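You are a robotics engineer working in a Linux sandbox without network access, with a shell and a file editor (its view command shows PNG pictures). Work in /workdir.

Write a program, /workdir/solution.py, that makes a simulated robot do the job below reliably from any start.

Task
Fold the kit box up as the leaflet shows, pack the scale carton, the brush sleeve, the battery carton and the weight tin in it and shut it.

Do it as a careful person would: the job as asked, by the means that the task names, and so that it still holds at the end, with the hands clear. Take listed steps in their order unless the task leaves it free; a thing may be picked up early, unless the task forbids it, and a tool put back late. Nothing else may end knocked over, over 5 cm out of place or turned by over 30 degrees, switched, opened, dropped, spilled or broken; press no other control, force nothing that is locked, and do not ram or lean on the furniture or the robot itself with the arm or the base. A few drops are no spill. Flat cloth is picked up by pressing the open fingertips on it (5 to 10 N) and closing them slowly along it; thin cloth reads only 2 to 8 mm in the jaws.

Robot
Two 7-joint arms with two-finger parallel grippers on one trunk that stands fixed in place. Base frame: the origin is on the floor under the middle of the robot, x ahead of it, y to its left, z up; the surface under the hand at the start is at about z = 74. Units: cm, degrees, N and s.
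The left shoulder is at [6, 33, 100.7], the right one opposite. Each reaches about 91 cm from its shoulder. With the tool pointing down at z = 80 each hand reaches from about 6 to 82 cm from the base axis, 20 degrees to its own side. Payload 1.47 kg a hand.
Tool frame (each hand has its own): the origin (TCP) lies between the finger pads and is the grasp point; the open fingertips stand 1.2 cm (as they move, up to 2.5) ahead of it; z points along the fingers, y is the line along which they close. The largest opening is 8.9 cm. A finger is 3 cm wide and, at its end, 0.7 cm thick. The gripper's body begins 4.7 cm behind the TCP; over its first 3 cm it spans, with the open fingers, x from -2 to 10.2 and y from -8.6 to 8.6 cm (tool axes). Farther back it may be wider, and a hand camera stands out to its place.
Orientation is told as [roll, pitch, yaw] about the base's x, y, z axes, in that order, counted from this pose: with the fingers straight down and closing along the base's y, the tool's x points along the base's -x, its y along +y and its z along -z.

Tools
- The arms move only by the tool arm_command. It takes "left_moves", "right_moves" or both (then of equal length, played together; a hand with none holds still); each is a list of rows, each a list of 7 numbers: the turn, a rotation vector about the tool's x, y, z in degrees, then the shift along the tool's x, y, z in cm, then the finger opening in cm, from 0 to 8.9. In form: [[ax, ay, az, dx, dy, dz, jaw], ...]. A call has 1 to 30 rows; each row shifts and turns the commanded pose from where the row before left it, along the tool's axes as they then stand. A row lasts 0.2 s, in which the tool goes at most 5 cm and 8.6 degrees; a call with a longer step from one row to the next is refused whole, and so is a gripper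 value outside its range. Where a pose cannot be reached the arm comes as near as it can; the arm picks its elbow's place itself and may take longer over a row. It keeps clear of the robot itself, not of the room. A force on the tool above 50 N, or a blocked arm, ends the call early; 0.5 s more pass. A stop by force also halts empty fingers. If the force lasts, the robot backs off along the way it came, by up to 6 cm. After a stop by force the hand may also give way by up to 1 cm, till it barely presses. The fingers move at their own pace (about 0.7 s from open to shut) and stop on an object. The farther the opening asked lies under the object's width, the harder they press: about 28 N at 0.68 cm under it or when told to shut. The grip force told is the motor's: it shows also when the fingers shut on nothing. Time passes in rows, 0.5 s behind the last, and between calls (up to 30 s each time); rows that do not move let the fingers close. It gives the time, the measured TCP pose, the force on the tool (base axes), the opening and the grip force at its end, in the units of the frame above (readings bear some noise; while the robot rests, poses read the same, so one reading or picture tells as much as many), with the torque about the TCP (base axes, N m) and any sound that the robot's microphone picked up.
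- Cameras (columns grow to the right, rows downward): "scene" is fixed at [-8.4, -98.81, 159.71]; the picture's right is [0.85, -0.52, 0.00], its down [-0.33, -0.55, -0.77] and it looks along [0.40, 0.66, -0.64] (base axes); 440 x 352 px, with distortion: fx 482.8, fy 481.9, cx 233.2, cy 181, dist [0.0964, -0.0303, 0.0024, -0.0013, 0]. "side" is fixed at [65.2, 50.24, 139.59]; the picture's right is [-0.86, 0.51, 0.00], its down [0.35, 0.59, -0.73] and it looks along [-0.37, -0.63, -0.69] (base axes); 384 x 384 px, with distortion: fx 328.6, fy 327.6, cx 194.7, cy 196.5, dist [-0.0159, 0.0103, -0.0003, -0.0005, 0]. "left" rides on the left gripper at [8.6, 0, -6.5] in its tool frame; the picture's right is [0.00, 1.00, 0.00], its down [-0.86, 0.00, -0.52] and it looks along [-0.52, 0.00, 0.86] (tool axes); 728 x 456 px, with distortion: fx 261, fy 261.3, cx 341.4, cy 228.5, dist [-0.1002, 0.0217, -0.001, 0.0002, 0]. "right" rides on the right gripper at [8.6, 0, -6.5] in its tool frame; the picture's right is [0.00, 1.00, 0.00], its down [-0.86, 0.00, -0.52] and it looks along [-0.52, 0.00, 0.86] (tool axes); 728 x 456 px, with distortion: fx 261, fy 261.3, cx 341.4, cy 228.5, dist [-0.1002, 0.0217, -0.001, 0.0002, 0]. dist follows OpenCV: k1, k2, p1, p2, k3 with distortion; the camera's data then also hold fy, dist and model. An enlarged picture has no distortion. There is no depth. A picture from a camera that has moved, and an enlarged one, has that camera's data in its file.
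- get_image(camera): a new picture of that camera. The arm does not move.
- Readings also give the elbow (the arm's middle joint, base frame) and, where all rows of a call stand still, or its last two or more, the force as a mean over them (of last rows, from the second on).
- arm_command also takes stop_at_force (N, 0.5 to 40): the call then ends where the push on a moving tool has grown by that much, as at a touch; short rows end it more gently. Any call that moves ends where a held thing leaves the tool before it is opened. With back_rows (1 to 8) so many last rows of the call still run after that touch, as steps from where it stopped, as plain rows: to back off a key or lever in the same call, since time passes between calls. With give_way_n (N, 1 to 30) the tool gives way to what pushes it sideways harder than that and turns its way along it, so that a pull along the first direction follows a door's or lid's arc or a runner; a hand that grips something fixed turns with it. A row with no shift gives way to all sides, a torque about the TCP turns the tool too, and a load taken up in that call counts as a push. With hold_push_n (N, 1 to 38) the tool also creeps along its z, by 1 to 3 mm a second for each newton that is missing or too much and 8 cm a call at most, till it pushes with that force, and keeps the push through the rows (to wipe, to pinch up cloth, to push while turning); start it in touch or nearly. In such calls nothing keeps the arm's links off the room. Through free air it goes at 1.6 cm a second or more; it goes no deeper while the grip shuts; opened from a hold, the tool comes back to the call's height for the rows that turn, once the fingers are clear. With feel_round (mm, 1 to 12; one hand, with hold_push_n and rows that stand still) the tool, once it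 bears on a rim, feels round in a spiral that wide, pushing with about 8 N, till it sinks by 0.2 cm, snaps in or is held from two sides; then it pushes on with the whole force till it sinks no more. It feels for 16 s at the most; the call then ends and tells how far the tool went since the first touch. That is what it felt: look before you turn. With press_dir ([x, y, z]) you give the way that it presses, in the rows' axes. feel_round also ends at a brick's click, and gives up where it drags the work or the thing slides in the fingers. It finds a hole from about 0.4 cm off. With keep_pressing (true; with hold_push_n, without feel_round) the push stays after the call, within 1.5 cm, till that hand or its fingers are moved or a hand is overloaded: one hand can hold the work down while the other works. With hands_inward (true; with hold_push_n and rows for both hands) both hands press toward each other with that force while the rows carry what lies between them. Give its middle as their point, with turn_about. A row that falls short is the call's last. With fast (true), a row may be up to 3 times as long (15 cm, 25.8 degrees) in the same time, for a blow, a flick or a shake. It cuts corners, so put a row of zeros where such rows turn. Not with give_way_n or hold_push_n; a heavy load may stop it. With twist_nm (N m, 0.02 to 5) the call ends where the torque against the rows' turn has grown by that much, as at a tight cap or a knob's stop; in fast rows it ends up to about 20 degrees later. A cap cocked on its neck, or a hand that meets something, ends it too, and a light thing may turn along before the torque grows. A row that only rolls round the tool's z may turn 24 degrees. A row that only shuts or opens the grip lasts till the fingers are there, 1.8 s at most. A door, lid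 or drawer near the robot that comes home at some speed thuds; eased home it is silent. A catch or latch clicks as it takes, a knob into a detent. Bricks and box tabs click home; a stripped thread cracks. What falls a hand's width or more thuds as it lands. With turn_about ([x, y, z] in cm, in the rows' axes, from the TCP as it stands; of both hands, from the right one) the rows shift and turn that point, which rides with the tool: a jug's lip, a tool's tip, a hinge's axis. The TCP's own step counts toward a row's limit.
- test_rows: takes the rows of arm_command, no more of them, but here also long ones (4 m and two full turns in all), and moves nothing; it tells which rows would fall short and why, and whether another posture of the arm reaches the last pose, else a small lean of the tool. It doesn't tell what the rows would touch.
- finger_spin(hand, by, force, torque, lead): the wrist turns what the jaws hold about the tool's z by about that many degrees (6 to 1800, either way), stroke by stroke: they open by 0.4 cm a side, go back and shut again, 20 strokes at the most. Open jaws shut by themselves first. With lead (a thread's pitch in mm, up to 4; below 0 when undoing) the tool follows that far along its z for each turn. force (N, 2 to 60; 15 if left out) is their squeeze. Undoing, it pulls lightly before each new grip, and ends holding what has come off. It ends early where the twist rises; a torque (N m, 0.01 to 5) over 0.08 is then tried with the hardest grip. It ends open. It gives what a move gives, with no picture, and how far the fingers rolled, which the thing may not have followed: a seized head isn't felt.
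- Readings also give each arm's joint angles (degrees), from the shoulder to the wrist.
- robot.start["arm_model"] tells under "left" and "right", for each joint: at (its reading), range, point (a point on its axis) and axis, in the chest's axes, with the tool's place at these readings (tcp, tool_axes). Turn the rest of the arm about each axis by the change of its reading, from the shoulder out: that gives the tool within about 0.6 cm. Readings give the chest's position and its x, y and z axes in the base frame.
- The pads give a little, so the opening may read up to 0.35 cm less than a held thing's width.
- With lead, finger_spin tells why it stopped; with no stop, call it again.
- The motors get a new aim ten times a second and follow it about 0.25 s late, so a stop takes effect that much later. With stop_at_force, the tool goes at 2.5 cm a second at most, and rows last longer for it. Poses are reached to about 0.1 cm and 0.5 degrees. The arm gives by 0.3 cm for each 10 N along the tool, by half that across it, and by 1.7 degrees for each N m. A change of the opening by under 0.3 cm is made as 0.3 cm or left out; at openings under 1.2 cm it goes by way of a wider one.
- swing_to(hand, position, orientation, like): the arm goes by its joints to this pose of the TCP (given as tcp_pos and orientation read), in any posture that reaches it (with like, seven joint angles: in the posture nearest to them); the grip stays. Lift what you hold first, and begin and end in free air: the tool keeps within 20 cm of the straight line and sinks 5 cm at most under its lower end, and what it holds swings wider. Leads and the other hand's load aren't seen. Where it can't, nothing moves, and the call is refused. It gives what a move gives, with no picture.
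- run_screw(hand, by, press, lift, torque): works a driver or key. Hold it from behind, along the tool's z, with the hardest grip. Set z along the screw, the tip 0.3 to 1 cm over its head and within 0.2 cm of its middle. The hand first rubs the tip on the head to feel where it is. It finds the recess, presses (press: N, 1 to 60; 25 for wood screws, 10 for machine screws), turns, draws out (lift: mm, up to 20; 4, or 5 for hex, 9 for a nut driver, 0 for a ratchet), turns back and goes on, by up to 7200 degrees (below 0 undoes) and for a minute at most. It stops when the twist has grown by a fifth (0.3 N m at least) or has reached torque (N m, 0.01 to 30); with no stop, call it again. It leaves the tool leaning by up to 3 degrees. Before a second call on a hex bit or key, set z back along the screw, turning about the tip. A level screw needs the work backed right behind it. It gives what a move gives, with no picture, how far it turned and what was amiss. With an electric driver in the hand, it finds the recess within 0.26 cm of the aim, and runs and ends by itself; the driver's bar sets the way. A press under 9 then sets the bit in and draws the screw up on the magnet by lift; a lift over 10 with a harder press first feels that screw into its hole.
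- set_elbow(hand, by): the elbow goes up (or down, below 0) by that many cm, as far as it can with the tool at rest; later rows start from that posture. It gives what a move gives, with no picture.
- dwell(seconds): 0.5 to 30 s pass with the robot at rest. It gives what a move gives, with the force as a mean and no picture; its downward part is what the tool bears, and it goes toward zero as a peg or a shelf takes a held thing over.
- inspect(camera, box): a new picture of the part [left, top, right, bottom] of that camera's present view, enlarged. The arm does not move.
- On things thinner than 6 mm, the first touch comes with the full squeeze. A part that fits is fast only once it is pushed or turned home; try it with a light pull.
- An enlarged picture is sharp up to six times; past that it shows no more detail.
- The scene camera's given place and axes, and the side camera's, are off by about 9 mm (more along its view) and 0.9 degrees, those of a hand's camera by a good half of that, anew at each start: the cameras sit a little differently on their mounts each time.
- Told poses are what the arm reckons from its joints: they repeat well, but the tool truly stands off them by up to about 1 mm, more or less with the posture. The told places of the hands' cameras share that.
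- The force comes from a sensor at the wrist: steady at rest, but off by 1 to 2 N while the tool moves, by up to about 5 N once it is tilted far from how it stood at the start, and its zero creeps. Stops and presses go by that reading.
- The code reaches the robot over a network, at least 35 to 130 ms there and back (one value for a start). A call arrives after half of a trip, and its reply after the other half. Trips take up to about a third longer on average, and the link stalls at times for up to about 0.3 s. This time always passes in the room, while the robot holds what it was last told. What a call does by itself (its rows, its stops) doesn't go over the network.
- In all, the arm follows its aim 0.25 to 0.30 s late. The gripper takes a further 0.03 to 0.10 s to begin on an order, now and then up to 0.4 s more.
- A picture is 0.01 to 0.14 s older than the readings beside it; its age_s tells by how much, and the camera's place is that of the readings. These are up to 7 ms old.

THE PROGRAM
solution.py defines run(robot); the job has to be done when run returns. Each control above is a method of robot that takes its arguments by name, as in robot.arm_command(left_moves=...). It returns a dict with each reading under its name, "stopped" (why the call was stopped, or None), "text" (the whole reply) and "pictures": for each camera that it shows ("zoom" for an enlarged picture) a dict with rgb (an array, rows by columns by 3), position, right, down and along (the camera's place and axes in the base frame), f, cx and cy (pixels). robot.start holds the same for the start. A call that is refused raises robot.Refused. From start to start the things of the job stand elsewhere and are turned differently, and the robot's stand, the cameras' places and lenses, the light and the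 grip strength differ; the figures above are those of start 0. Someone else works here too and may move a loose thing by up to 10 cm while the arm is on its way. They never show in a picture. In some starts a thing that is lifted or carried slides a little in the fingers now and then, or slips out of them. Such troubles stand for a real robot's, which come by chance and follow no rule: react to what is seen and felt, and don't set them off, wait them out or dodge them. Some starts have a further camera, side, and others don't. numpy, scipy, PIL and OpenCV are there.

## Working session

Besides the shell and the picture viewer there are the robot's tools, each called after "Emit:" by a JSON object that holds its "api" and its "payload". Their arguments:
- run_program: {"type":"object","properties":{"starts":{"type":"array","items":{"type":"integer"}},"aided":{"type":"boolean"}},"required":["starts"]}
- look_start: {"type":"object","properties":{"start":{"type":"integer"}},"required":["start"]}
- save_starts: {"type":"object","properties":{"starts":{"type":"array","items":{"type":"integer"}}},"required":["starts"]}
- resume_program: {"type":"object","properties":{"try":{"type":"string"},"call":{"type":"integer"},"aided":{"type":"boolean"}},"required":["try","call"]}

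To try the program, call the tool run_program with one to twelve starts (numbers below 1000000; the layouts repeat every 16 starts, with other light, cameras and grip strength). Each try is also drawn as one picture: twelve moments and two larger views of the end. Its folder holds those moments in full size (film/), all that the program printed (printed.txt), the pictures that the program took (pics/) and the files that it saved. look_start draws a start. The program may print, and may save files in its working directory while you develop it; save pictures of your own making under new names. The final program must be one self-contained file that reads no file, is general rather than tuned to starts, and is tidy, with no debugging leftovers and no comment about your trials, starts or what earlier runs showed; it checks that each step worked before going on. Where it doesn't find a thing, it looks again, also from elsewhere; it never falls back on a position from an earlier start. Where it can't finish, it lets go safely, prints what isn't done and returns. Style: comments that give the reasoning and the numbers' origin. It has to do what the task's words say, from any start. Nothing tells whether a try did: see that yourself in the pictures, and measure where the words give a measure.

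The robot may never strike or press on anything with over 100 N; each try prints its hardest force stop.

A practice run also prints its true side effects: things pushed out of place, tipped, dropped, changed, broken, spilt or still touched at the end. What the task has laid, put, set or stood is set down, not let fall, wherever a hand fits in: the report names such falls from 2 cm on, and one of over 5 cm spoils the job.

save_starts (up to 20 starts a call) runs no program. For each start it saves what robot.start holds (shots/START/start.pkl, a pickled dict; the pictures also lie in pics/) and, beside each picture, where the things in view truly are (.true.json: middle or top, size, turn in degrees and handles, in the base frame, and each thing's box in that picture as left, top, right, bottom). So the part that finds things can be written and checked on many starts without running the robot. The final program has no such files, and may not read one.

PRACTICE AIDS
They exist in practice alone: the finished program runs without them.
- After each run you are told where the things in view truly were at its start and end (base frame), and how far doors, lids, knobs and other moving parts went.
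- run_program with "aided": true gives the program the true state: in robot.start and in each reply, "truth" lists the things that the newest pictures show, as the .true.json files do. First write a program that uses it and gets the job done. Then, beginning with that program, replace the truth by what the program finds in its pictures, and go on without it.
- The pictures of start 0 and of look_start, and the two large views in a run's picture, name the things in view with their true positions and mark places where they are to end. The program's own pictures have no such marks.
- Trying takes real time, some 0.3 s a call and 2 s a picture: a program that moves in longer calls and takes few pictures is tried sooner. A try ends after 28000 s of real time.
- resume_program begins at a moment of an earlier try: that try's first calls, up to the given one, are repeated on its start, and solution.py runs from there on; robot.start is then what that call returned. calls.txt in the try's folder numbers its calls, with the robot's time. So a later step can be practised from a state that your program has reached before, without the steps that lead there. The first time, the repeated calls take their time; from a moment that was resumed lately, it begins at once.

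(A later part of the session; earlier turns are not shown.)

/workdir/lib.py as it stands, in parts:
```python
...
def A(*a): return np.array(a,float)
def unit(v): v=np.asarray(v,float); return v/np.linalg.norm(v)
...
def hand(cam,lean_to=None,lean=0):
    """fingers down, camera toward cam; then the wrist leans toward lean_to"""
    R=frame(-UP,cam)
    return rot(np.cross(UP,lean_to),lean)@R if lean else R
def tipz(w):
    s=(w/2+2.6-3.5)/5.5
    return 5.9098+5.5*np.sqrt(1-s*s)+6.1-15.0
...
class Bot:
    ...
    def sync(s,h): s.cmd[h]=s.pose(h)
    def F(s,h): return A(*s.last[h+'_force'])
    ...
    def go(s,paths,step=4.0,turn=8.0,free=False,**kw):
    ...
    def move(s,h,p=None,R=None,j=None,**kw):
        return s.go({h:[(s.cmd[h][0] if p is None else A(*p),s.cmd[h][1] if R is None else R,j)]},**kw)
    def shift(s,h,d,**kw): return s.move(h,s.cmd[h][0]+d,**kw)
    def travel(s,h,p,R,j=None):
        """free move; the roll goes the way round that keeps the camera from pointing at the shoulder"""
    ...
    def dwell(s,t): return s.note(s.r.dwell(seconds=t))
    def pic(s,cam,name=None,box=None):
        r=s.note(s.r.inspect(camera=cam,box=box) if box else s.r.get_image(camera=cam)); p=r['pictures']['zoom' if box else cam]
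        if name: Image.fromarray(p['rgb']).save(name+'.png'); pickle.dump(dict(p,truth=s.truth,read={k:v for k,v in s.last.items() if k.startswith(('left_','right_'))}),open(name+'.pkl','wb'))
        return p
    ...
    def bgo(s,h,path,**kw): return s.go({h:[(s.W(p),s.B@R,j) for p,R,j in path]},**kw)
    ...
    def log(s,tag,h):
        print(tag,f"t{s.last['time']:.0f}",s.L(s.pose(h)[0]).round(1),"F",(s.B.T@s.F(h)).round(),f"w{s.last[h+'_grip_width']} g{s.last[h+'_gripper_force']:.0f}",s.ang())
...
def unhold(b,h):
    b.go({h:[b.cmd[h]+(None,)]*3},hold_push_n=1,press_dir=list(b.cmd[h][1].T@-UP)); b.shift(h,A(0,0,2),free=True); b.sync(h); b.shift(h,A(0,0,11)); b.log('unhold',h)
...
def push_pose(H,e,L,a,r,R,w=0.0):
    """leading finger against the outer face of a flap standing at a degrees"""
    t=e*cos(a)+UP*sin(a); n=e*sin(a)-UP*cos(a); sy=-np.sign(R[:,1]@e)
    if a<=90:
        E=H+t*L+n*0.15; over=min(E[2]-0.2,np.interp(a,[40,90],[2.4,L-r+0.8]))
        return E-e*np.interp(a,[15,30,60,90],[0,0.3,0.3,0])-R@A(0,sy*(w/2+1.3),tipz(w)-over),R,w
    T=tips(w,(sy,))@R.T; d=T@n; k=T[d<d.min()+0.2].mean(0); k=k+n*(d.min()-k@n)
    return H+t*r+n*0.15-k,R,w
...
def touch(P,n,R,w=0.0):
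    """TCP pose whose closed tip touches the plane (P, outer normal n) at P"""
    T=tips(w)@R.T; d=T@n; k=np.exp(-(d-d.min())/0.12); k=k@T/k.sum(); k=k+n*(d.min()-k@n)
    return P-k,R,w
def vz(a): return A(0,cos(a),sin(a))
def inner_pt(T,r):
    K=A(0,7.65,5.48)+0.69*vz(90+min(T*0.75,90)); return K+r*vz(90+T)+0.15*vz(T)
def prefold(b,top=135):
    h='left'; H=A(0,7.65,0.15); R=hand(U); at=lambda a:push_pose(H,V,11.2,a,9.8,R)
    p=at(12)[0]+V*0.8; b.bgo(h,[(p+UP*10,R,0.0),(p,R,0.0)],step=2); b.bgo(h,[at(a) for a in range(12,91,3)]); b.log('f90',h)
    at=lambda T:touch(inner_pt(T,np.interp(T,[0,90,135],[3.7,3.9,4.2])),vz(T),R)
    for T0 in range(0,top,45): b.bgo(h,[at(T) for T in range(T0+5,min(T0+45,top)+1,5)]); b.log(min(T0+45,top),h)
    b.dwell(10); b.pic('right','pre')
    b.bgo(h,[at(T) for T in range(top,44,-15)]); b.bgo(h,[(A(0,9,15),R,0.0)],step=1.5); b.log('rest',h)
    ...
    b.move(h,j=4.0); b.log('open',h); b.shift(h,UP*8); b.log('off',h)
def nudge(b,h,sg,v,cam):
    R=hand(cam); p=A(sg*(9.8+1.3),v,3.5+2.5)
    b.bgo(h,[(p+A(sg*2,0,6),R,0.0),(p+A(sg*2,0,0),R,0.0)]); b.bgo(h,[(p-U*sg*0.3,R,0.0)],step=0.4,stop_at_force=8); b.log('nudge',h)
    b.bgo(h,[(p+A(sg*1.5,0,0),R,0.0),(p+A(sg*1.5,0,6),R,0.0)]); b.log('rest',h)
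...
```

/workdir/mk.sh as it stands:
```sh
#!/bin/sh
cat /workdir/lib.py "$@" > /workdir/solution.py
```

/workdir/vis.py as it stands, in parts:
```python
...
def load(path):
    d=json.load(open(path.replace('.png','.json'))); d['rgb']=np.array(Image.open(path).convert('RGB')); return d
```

```bash
cd /workdir
cat runs/047_start7/calls.txt | tail -17 | tr '\n' ';'; ls runs/047_start7/film; python -c "
import pickle
d=pickle.load(open('shots/7/start.pkl','rb')); import json; print(json.dumps(d['arm_model'],default=lambda x:x.tolist())[:2500])"
```

```text
153 393.7 s arm_command;154 395.0 s arm_command;155 395.9 s arm_command;156 397.1 s arm_command;157 401.0 s arm_command;158 401.9 s arm_command;159 404.9 s arm_command;160 407.1 s arm_command;161 409.4 s arm_command;162 411.8 s arm_command;163 412.7 s arm_command;164 414.9 s arm_command;165 415.9 s arm_command;166 416.9 s arm_command;167 419.0 s arm_command;168 420.1 s arm_command;169 420.2 s get_image;00_391s.png
01_391s.png
02_391s.png
03_412s.png
04_412s.png
05_412s.png
06_412s.png
07_412s.png
08_412s.png
09_420s.png
10_420s.png
11_420s.png
{"left": {"at": [53.21, -23.95, -27.32, 118.46, -10.84, 83.33, -150.9], "range": [[-175.0, 175.0], [-116.0, 118.0], [-175.0, 175.0], [-3.0, 181.0], [-175.0, 175.0], [-95.0, 178.0], [-175.0, 175.0]], "point": [[6.0, 33.0, 0.0], [6.0, 33.0, 0.0], [-1.12, 42.53, 26.78], [3.36, 40.56, 28.67], [34.53, 24.78, 32.17], [34.53, 24.78, 32.17], [41.15, 21.08, 22.46]], "axis": [[0.0, 0.0, -1.0], [0.8008, 0.5989, 0.0], [0.2431, -0.3251, -0.9139], [0.4603, 0.868, -0.1863], [-0.8665, 0.4849, 0.1184], [0.4884, 0.8726, 0.0005], [0.0017, -0.0015, 1.0]], "slides": [false, false, false, false, false, false, false], "tcp": [41.12, 21.1, 7.48], "tool_axes": [[-1.0, 0.0024, 0.0017], [0.0024, 1.0, 0.0015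], [-0.0017, 0.0015, -1.0]]}, "right": {"at": [82.5, -24.38, -50.67, 123.47, -19.46, 73.48, -139.86], "range": [[-175.0, 175.0], [-116.0, 118.0], [-175.0, 175.0], [-3.0, 181.0], [-175.0, 175.0], [-95.0, 178.0], [-175.0, 175.0]], "point": [[6.0, -33.0, 0.0], [6.0, -33.0, 0.0], [4.42, -44.99, 26.69], [8.84, -42.52, 28.06], [37.18, -21.96, 25.34], [37.18, -21.96, 25.34], [42.99, -17.05, 15.64]], "axis": [[0.0, 0.0, 1.0], [-0.9914, 0.1306, 0.0], [-0.0539, -0.4093, 0.9108], [-0.5363, 0.7813, 0.3193], [0.7324, 0.6188, -0.284], [-0.6455, 0.7638, -0.0001], [0.0003, 0.0001, -1.0]], "slides": [false, false, false, false, false, false, false], "tcp": [42.99, -17.05, 0.66], "tool_axes": [[-1.0, -0.0011, -0.0003], [-0.0011, 1.0, 0.0001], [0.0003, 0.0001, -1.0]]}}
```

```bash
cd /workdir && python - <<'E'
from PIL import Image
import glob
fs=sorted(glob.glob('runs/047_start7/film/*.png'))
ims=[Image.open(f).crop((180,40,500,300)).resize((640,520),Image.LANCZOS) for f in (fs[5],fs[7])]
W=Image.new('RGB',(1280,520)); [W.paste(im,(640*i,0)) for i,im in enumerate(ims)]; W.save('v/m.png'); print(fs[5],fs[7])
E
```

```text
runs/047_start7/film/05_412s.png runs/047_start7/film/07_412s.png
```

View /workdir/v/m.png

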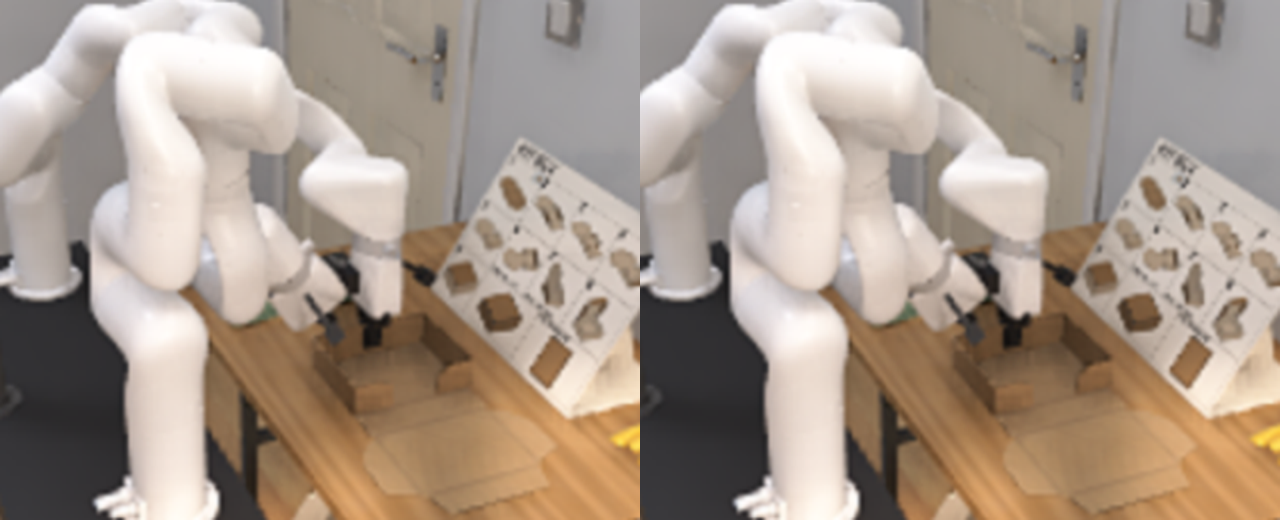

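```bash
cd /workdir && cat > clear.py <<'E'
import numpy as np
from scipy.spatial import cKDTree
from lib import *
def box(x,y,z,s=0.6):
    g=[np.linspace(a,b,max(2,int((b-a)/s)+1)) for a,b in(x,y,z)]; P=np.stack(np.meshgrid(*g),-1).reshape(-1,3)
    return P[np.any([np.isin(P[:,i],(g[i][0],g[i][-1])) for i in range(3)],0)]
def cloud(p,R,w):
    zt=tipz(w); k=w/2; parts=[box((-2.2,2.2),(-5.3,5.3),(-12,-4.6)),box((-3.8,3.8),(-4.5,4.5),(-22,-12)),box((-5.8,-3.3),(-1.6,1.6),(-12.5,-8)),box((7.5,11.3),(-1.6,1.6),(-10,-6.3)),box((2,8),(-1,1),(-12,-8))]
    for sy in(-1,1):
        parts+=[box((-1.6,1.6),sorted((sy*k,sy*(k+0.6))),(zt-3.9,zt)),box((-.8,.8),sorted((sy*k,sy*(k+1.3))),(zt-3.9,zt-0.8))]
        parts+=[box((-1.6,1.6),sorted((sy*k,sy*(k+1.3+t*(4.0-0.2*k)))),(zt-3.9-t*2.1-0.3,zt-3.9-t*2.1)) for t in(0.3,0.6,1)]
    return p+np.vstack(parts)@R.T
def gap(a,b): return cKDTree(cloud(*a)).query(cloud(*b))[0].min()
if __name__=='__main__':
    for ul in(0,3,4,5):
        L=(A(ul,7.3,4.2),hand(U),1.0)
        print(ul,[(lean,round(gap(L,touch(A(-6.5,7.2,5.95),UP,hand(-V,unit(d),lean))),1)) for d in(-U-0.5*V,-U-V,-V) for lean in(25,35)])
E
python clear.py
python - <<'E'
s=open('/workdir/lib.py').read()
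a=s.index("def inner_pt"); b=s.index("def nudge")
s=s[:a]+'''def prefold(b,u=0.0,a=80,top=125):
    h='left'; H=A(u,7.65,0.15); R=hand(U); at=lambda x:push_pose(H,V,11.2,x,9.8,R)
    p=at(12)[0]+V*0.8; b.bgo(h,[(p+UP*10,R,0.0),(p,R,0.0)],step=2); b.bgo(h,[at(x) for x in range(12,a+1,4)]); b.log('fw',h)
    at=lambda T:touch(H+5.33*vz(a)+0.69*vz(a+min(T/2,45))+np.interp(T,[0,90],[4.2,4.0])*vz(a+T)+0.15*vz(a+T-90),vz(a+T-90),R)
    for T0 in range(0,top,25):
        r=b.bgo(h,[at(T) for T in range(T0+5,min(T0+25,top)+1,5)],stop_at_force=15); b.log(f'{min(T0+25,top)} {r["stopped"] and "stop"}',h)
        if r['stopped'] or b.F(h)[2]>18: break
    b.dwell(10)
    b.bgo(h,[at(T) for T in range(T0+15,44,-15)]); b.bgo(h,[(A(u,11,16),R,0.0)],step=1.5); b.log('rest',h)
def pinch(b,u=4.0):
    h='left'
    def outer(P,th,w):
        R=hand(U,V,th); return P+U*u-R@A(0,np.sign(R[:,1]@V)*w/2,tipz(w)),R,float(w)
    wall=lambda a,s:A(0,7.65,0.15)+s*vz(a)+0.15*vz(a-90)
    P=wall(30,4.0); p,R,w=outer(P,45,8.9)
    b.bgo(h,[(p-R[:,2]*9+UP*3,R,8.9),(p-R[:,2]*5,R,8.9),(p,R,8.9)],step=2); b.log('in',h)
    b.bgo(h,[outer(wall(a,np.interp(a,[30,70],[4.0,3.2])),np.interp(a,[40,70],[45,38]),8.9) for a in range(35,91,5)]); b.log('up',h)
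    def at(T):
        P=A(0,7.65,5.48)+0.69*vz(90+min(T,70))+np.interp(T,[90,140,180],[3.8,4.6,4.2])*vz(90+T)+0.15*vz(T); Q=A(0,np.interp(T,[100,170],[7.6,7.8]),min(3.0,P[2])); d=P-Q
        return outer(Q,np.degrees(np.arctan2(d[2],-d[1])),np.linalg.norm(d))
    Q=A(0,7.6,3.0); b.bgo(h,[outer(Q,th,w) for th,w in zip(np.linspace(38,52,8),np.linspace(8.9,6.6,8))]); b.log('near',h)
    for rng in(range(60,91,5),range(95,121,5),range(125,151,5),range(155,166,5),(170,175),(180,180,180)):
        r=b.bgo(h,[at(T) for T in rng],step=1,stop_at_force=20); b.log(rng[-1],h)
        if r['stopped']: print(r['stopped']); b.pic('right','jam'); raise SystemExit
def press(b):
    h='right'; unhold(b,h)
    R=hand(-V,unit(-U-V),30); p,_,_=touch(A(-6.5,7.2,5.95),UP,R)
    b.travel(h,b.W(-8,-6,18),b.B@R,0.0); b.bgo(h,[(p+UP*3,R,0.0),(p+UP*0.3,R,0.0)],step=2)
    for f in(10,15,20,25,30,38):
        r=b.go({h:[b.cmd[h]+(None,)]*5},hold_push_n=f,press_dir=list(R.T@-UP)); b.log(f,h)
        if r.get('heard'): break
    b.log('   left','left')
    b.shift(h,UP*2,free=True); b.sync(h); b.shift(h,UP*5); b.log('up',h)
    b.move('left',j=4.0); b.log('open','left'); b.shift('left',UP*8); b.log('off','left')
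'''+s[b:]
open('/workdir/lib.py','w').write(s)
E
cat > exp/e13.py <<'E'
def run(robot):
    b=Bot(robot); b.jaw={'left':4.0,'right':0.0}
    prefold(b); pinch(b); press(b)
E
./mk.sh exp/e13.py
```

```text
0 [(25, np.float64(0.1)), (35, np.float64(0.1)), (25, np.float64(0.1)), (35, np.float64(0.0)), (25, np.float64(0.0)), (35, np.float64(0.1))]
3 [(25, np.float64(0.6)), (35, np.float64(1.8)), (25, np.float64(0.2)), (35, np.float64(1.0)), (25, np.float64(0.1)), (35, np.float64(0.3))]
4 [(25, np.float64(1.6)), (35, np.float64(2.8)), (25, np.float64(1.1)), (35, np.float64(2.0)), (25, np.float64(0.1)), (35, np.float64(0.1))]
5 [(25, np.float64(2.6)), (35, np.float64(3.8)), (25, np.float64(2.1)), (35, np.float64(3.0)), (25, np.float64(0.4)), (35, np.float64(0.4))]
```

Emit:
{"api": "resume_program", "payload": {"try": "041_start7", "call": 132, "aided": true}}

```text
start 7: the program ran to its end; ended at 419 s after 35 calls; force stops 0; side effects: none; picture: runs/048_start7/film.png
truly, at the start (base frame, cm): kit box middle [46.5, -15.5, 74.1], turned -179.0 degrees; scale carton middle [54.6, 13.2, 75.9], turned -90.0 degrees; kit box inside top [46.5, -15.7, 74.3], turned -179.0 degrees; brush sleeve middle [46.6, 13.2, 75.7], turned -90.0 degrees; battery carton middle [40.6, 14.1, 75.7], turned -90.0 degrees; weight tin middle [34.1, 12.1, 75.8], turned -90.0 degrees; kit box right side middle [34.2, -15.7, 74.1], turned to 0.0 degrees (shut 90.0, open 0.0); kit box back wall middle [46.7, -25.9, 74.1], turned to -0.0 degrees (shut 90.0, open 0.0); kit box front wall middle [46.4, -5.2, 74.1], turned to -0.0 degrees (shut 90.0, open 0.0); kit box right back ear middle [34.4, -26.0, 74.1], turned to 0.0 degrees (shut 90.0, open 0.0); kit box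 right front ear middle [34.1, -5.5, 74.1], turned to -0.0 degrees (shut 90.0, open 0.0); kit box wall top middle [46.3, -2.2, 74.1], turned to -0.0 degrees (shut 90.0, open 0.0); kit box left side middle [58.9, -15.4, 74.1], turned to 0.0 degrees (shut 90.0, open 0.0); kit box inner wall middle [46.3, 0.7, 74.1], turned to -0.0 degrees (shut 90.0, open 0.0); kit box left back ear middle [59.0, -25.6, 74.1], turned to 0.0 degrees (shut 90.0, open 0.0); kit box lid middle [46.8, -35.7, 74.1], turned to 0.0 degrees (shut 90.0, open 0.0)
truly, at the end (base frame, cm): kit box middle [47.6, -20.4, 74.1], turned -171.0 degrees; scale carton middle [54.6, 13.2, 75.9], turned -90.0 degrees; kit box inside top [47.6, -20.6, 74.3], turned -171.0 degrees; brush sleeve middle [46.6, 13.2, 75.7], turned -90.0 degrees; weight tin middle [34.1, 12.1, 75.8], turned -90.0 degrees; kit box right front ear middle [39.6, -14.0, 77.0], turned to 85.0 degrees (shut 90.0, open 0.0); kit box inner wall middle [46.3, -12.0, 80.1], turned to 69.6 degrees (shut 90.0, open 0.0); kit box wall top middle [45.9, -9.7, 78.7], turned to 34.0 degrees (shut 90.0, open 0.0); kit box front wall middle [46.2, -11.3, 76.3], turned to 52.7 degrees (shut 90.0, open 0.0); kit box left front ear middle [53.4, -11.7, 77.1], turned to 82.9 degrees (shut 90.0, open 0.0); kit box right side middle [37.9, -22.0, 76.8], turned to 86.8 degrees (shut 90.0, open 0.0); kit box left side middle [57.4, -18.9, 76.8], turned to 84.0 degrees (shut 90.0, open 0.0); kit box left back ear middle [55.7, -26.8, 77.1], turned to 85.8 degrees (shut 90.0, open 0.0); kit box right back ear middle [42.0, -29.0, 77.0], turned to 85.0 degrees (shut 90.0, open 0.0); kit box back wall middle [49.2, -30.6, 74.2], turned to 0.0 degrees (shut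 90.0, open 0.0); leaflet middle [75.8, -17.7, 87.3], turned -93.0 degrees
truly, parts that move: kit box right side turns from 90 (shut) to 0 (open) degrees: 0 at the start, 0 to 89.3 on the way, 86.8 at the end; kit box back wall turns from 90 (shut) to 0 (open) degrees: -0 at the start, -2.1 to 1.4 on the way, 0 at the end; kit box front wall turns from 90 (shut) to 0 (open) degrees: -0 at the start, -0 to 93 on the way, 52.7 at the end; kit box right back ear turns from 90 (shut) to 0 (open) degrees: 0 at the start, 0 to 85.6 on the way, 85 at the end; kit box right front ear turns from 90 (shut) to 0 (open) degrees: -0 at the start, -0 to 111 on the way, 85 at the end; kit box wall top turns from 90 (shut) to 0 (open) degrees: -0 at the start, -0 to 60.2 on the way, 34 at the end; kit box left side turns from 90 (shut) to 0 (open) degrees: 0 at the start, 0 to 89.2 on the way, 84 at the end; kit box inner wall turns from 90 (shut) to 0 (open) degrees: -0 at the start, -0 to 125.5 on the way, 69.6 at the end
fw t350 [-0.  10.9 11.4] F [-1.  2. -1.] w0.0 g21 fw=70 iw=7 lbe=86 lfe=85 ls=80 rbe=86 rfe=85 rs=82 wt=14 box=(46.4, -18.5, 178, 0)
25 None t352 [-0.   8.9 12. ] F [-0.  2.  1.] w0.0 g20 fw=81 lfe=88 rfe=88
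50 None t354 [-0.   6.7 11.5] F [-1.  3. -0.] w0.0 g20 fw=91 iw=9 lfe=93 rfe=94 wt=18
75 None t355 [-0.   5.2 10.5] F [-1.  3.  2.] w0.0 g20 fw=93 iw=14 lfe=106 rfe=108 rs=81 wt=31
100 None t357 [-0.   4.2  9.1] F [-3.  7.  8.] w0.0 g21 iw=21 lfe=107 rfe=111 wt=51
125 None t358 [0.2 3.8 8.3] F [-4.  8. 19.] w0.0 g18 iw=51 lfe=105 ls=81 rfe=108 wt=38
rest t372 [-0.  10.9 16.1] F [-0. -1. -0.] w0.0 g21 fw=52 iw=28 lfe=83 ls=84 rfe=87 rs=85 wt=24 box=(46.4, -18.6, 178, 0)
in t376 [4.  8.8 6. ] F [ 1.  1. -0.] w8.84 g0 rfe=84
up t379 [4.  5.  7.1] F [1. 4. 0.] w8.88 g2 fw=87 lfe=89 ls=82 rfe=89 rs=84
near t382 [4.1 7.6 6.9] F [-2. 12.  3.] w7.28 g16 fw=72 iw=41 lfe=86 rfe=87 wt=26
90 t384 [4.2 7.3 6.1] F [-2. 13.  2.] w6.12 g22 fw=66 iw=63 lfe=85 rfe=85 rs=83 wt=36 box=(46.5, -18.6, 178, 0)
120 t386 [4.2 5.9 5.5] F [ 3.  2. -0.] w5.53 g21 fw=79 iw=88 lfe=97 ls=85 rfe=94 rs=85 wt=22
150 t388 [4.1 5.7 5.2] F [ 1. -2.  8.] w5.36 g22 fw=82 iw=98 lfe=88 rfe=88 wt=20 box=(46.4, -18.6, 178, 0)
165 t389 [4.1 5.7 5.1] F [ 3. -8.  7.] w5.32 g21 rs=86
175 t390 [4.1 5.9 5. ] F [  4. -13.   6.] w5.32 g20 iw=99 ls=86 box=(46.4, -18.5, 178, 0)
180 t392 [4.  6.1 4.9] F [  4. -14.   4.] w5.28 g24 iw=102 lfe=89 rfe=89 wt=18 box=(46.3, -18.4, 179, 0)
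unhold t396 [-0.6 -5.6 15.5] F [-1. -1.  1.] w0.0 g20 bw=-2 fw=90 iw=123 lfe=90 ls=89 rbe=85 rfe=90 rs=89 wt=53 box=(46.3, -18.5, 178, 0)
10 t405 [-6.9  7.8  8.7] F [-3.  1.  9.] w0.0 g20 bw=1 iw=120 wt=58 box=(46.4, -18.6, 178, 4)
15 t407 [-6.7  7.9  8.4] F [-0.  1. 13.] w0.0 g21 bw=0 box=(46.4, -18.6, 178, 1)
20 t408 [-7.   7.6  7.5] F [-0.  1.  2.] w0.0 g19 box=(46.7, -19.0, -178, 0)
25 t410 [-7.   7.8  5.4] F [-0.  3.  5.] w0.0 g19 wt=60 box=(47.2, -19.2, -175, 0)
30 t412 [-7.1  7.9  3.2] F [-2.  6. 10.] w0.0 g20 box=(47.5, -19.4, -172, 0)
38 t413 [-7.   8.   2.8] F [-7.  1. 37.] w0.0 g20 iw=119 box=(47.6, -19.4, -172, 0)
   left t413 [4.  7.1 4.1] F [ 1. -3. -0.] w1.44 g11 
up t416 [-7.   7.5  8.3] F [-1. -1.  1.] w0.0 g21 box=(46.7, -18.8, -179, 0)
open t417 [4.  7.2 4. ] F [-0. -1.  0.] w3.96 g1 fw=89 iw=106 ls=87 wt=48 box=(47.0, -18.6, -176, 0)
off t419 [ 3.9  7.3 11.9] F [-0.  0. -1.] w3.96 g0 fw=53 iw=70 lfe=83 ls=84 rfe=85 rs=87 wt=34 box=(47.6, -20.4, -171, 0)
```

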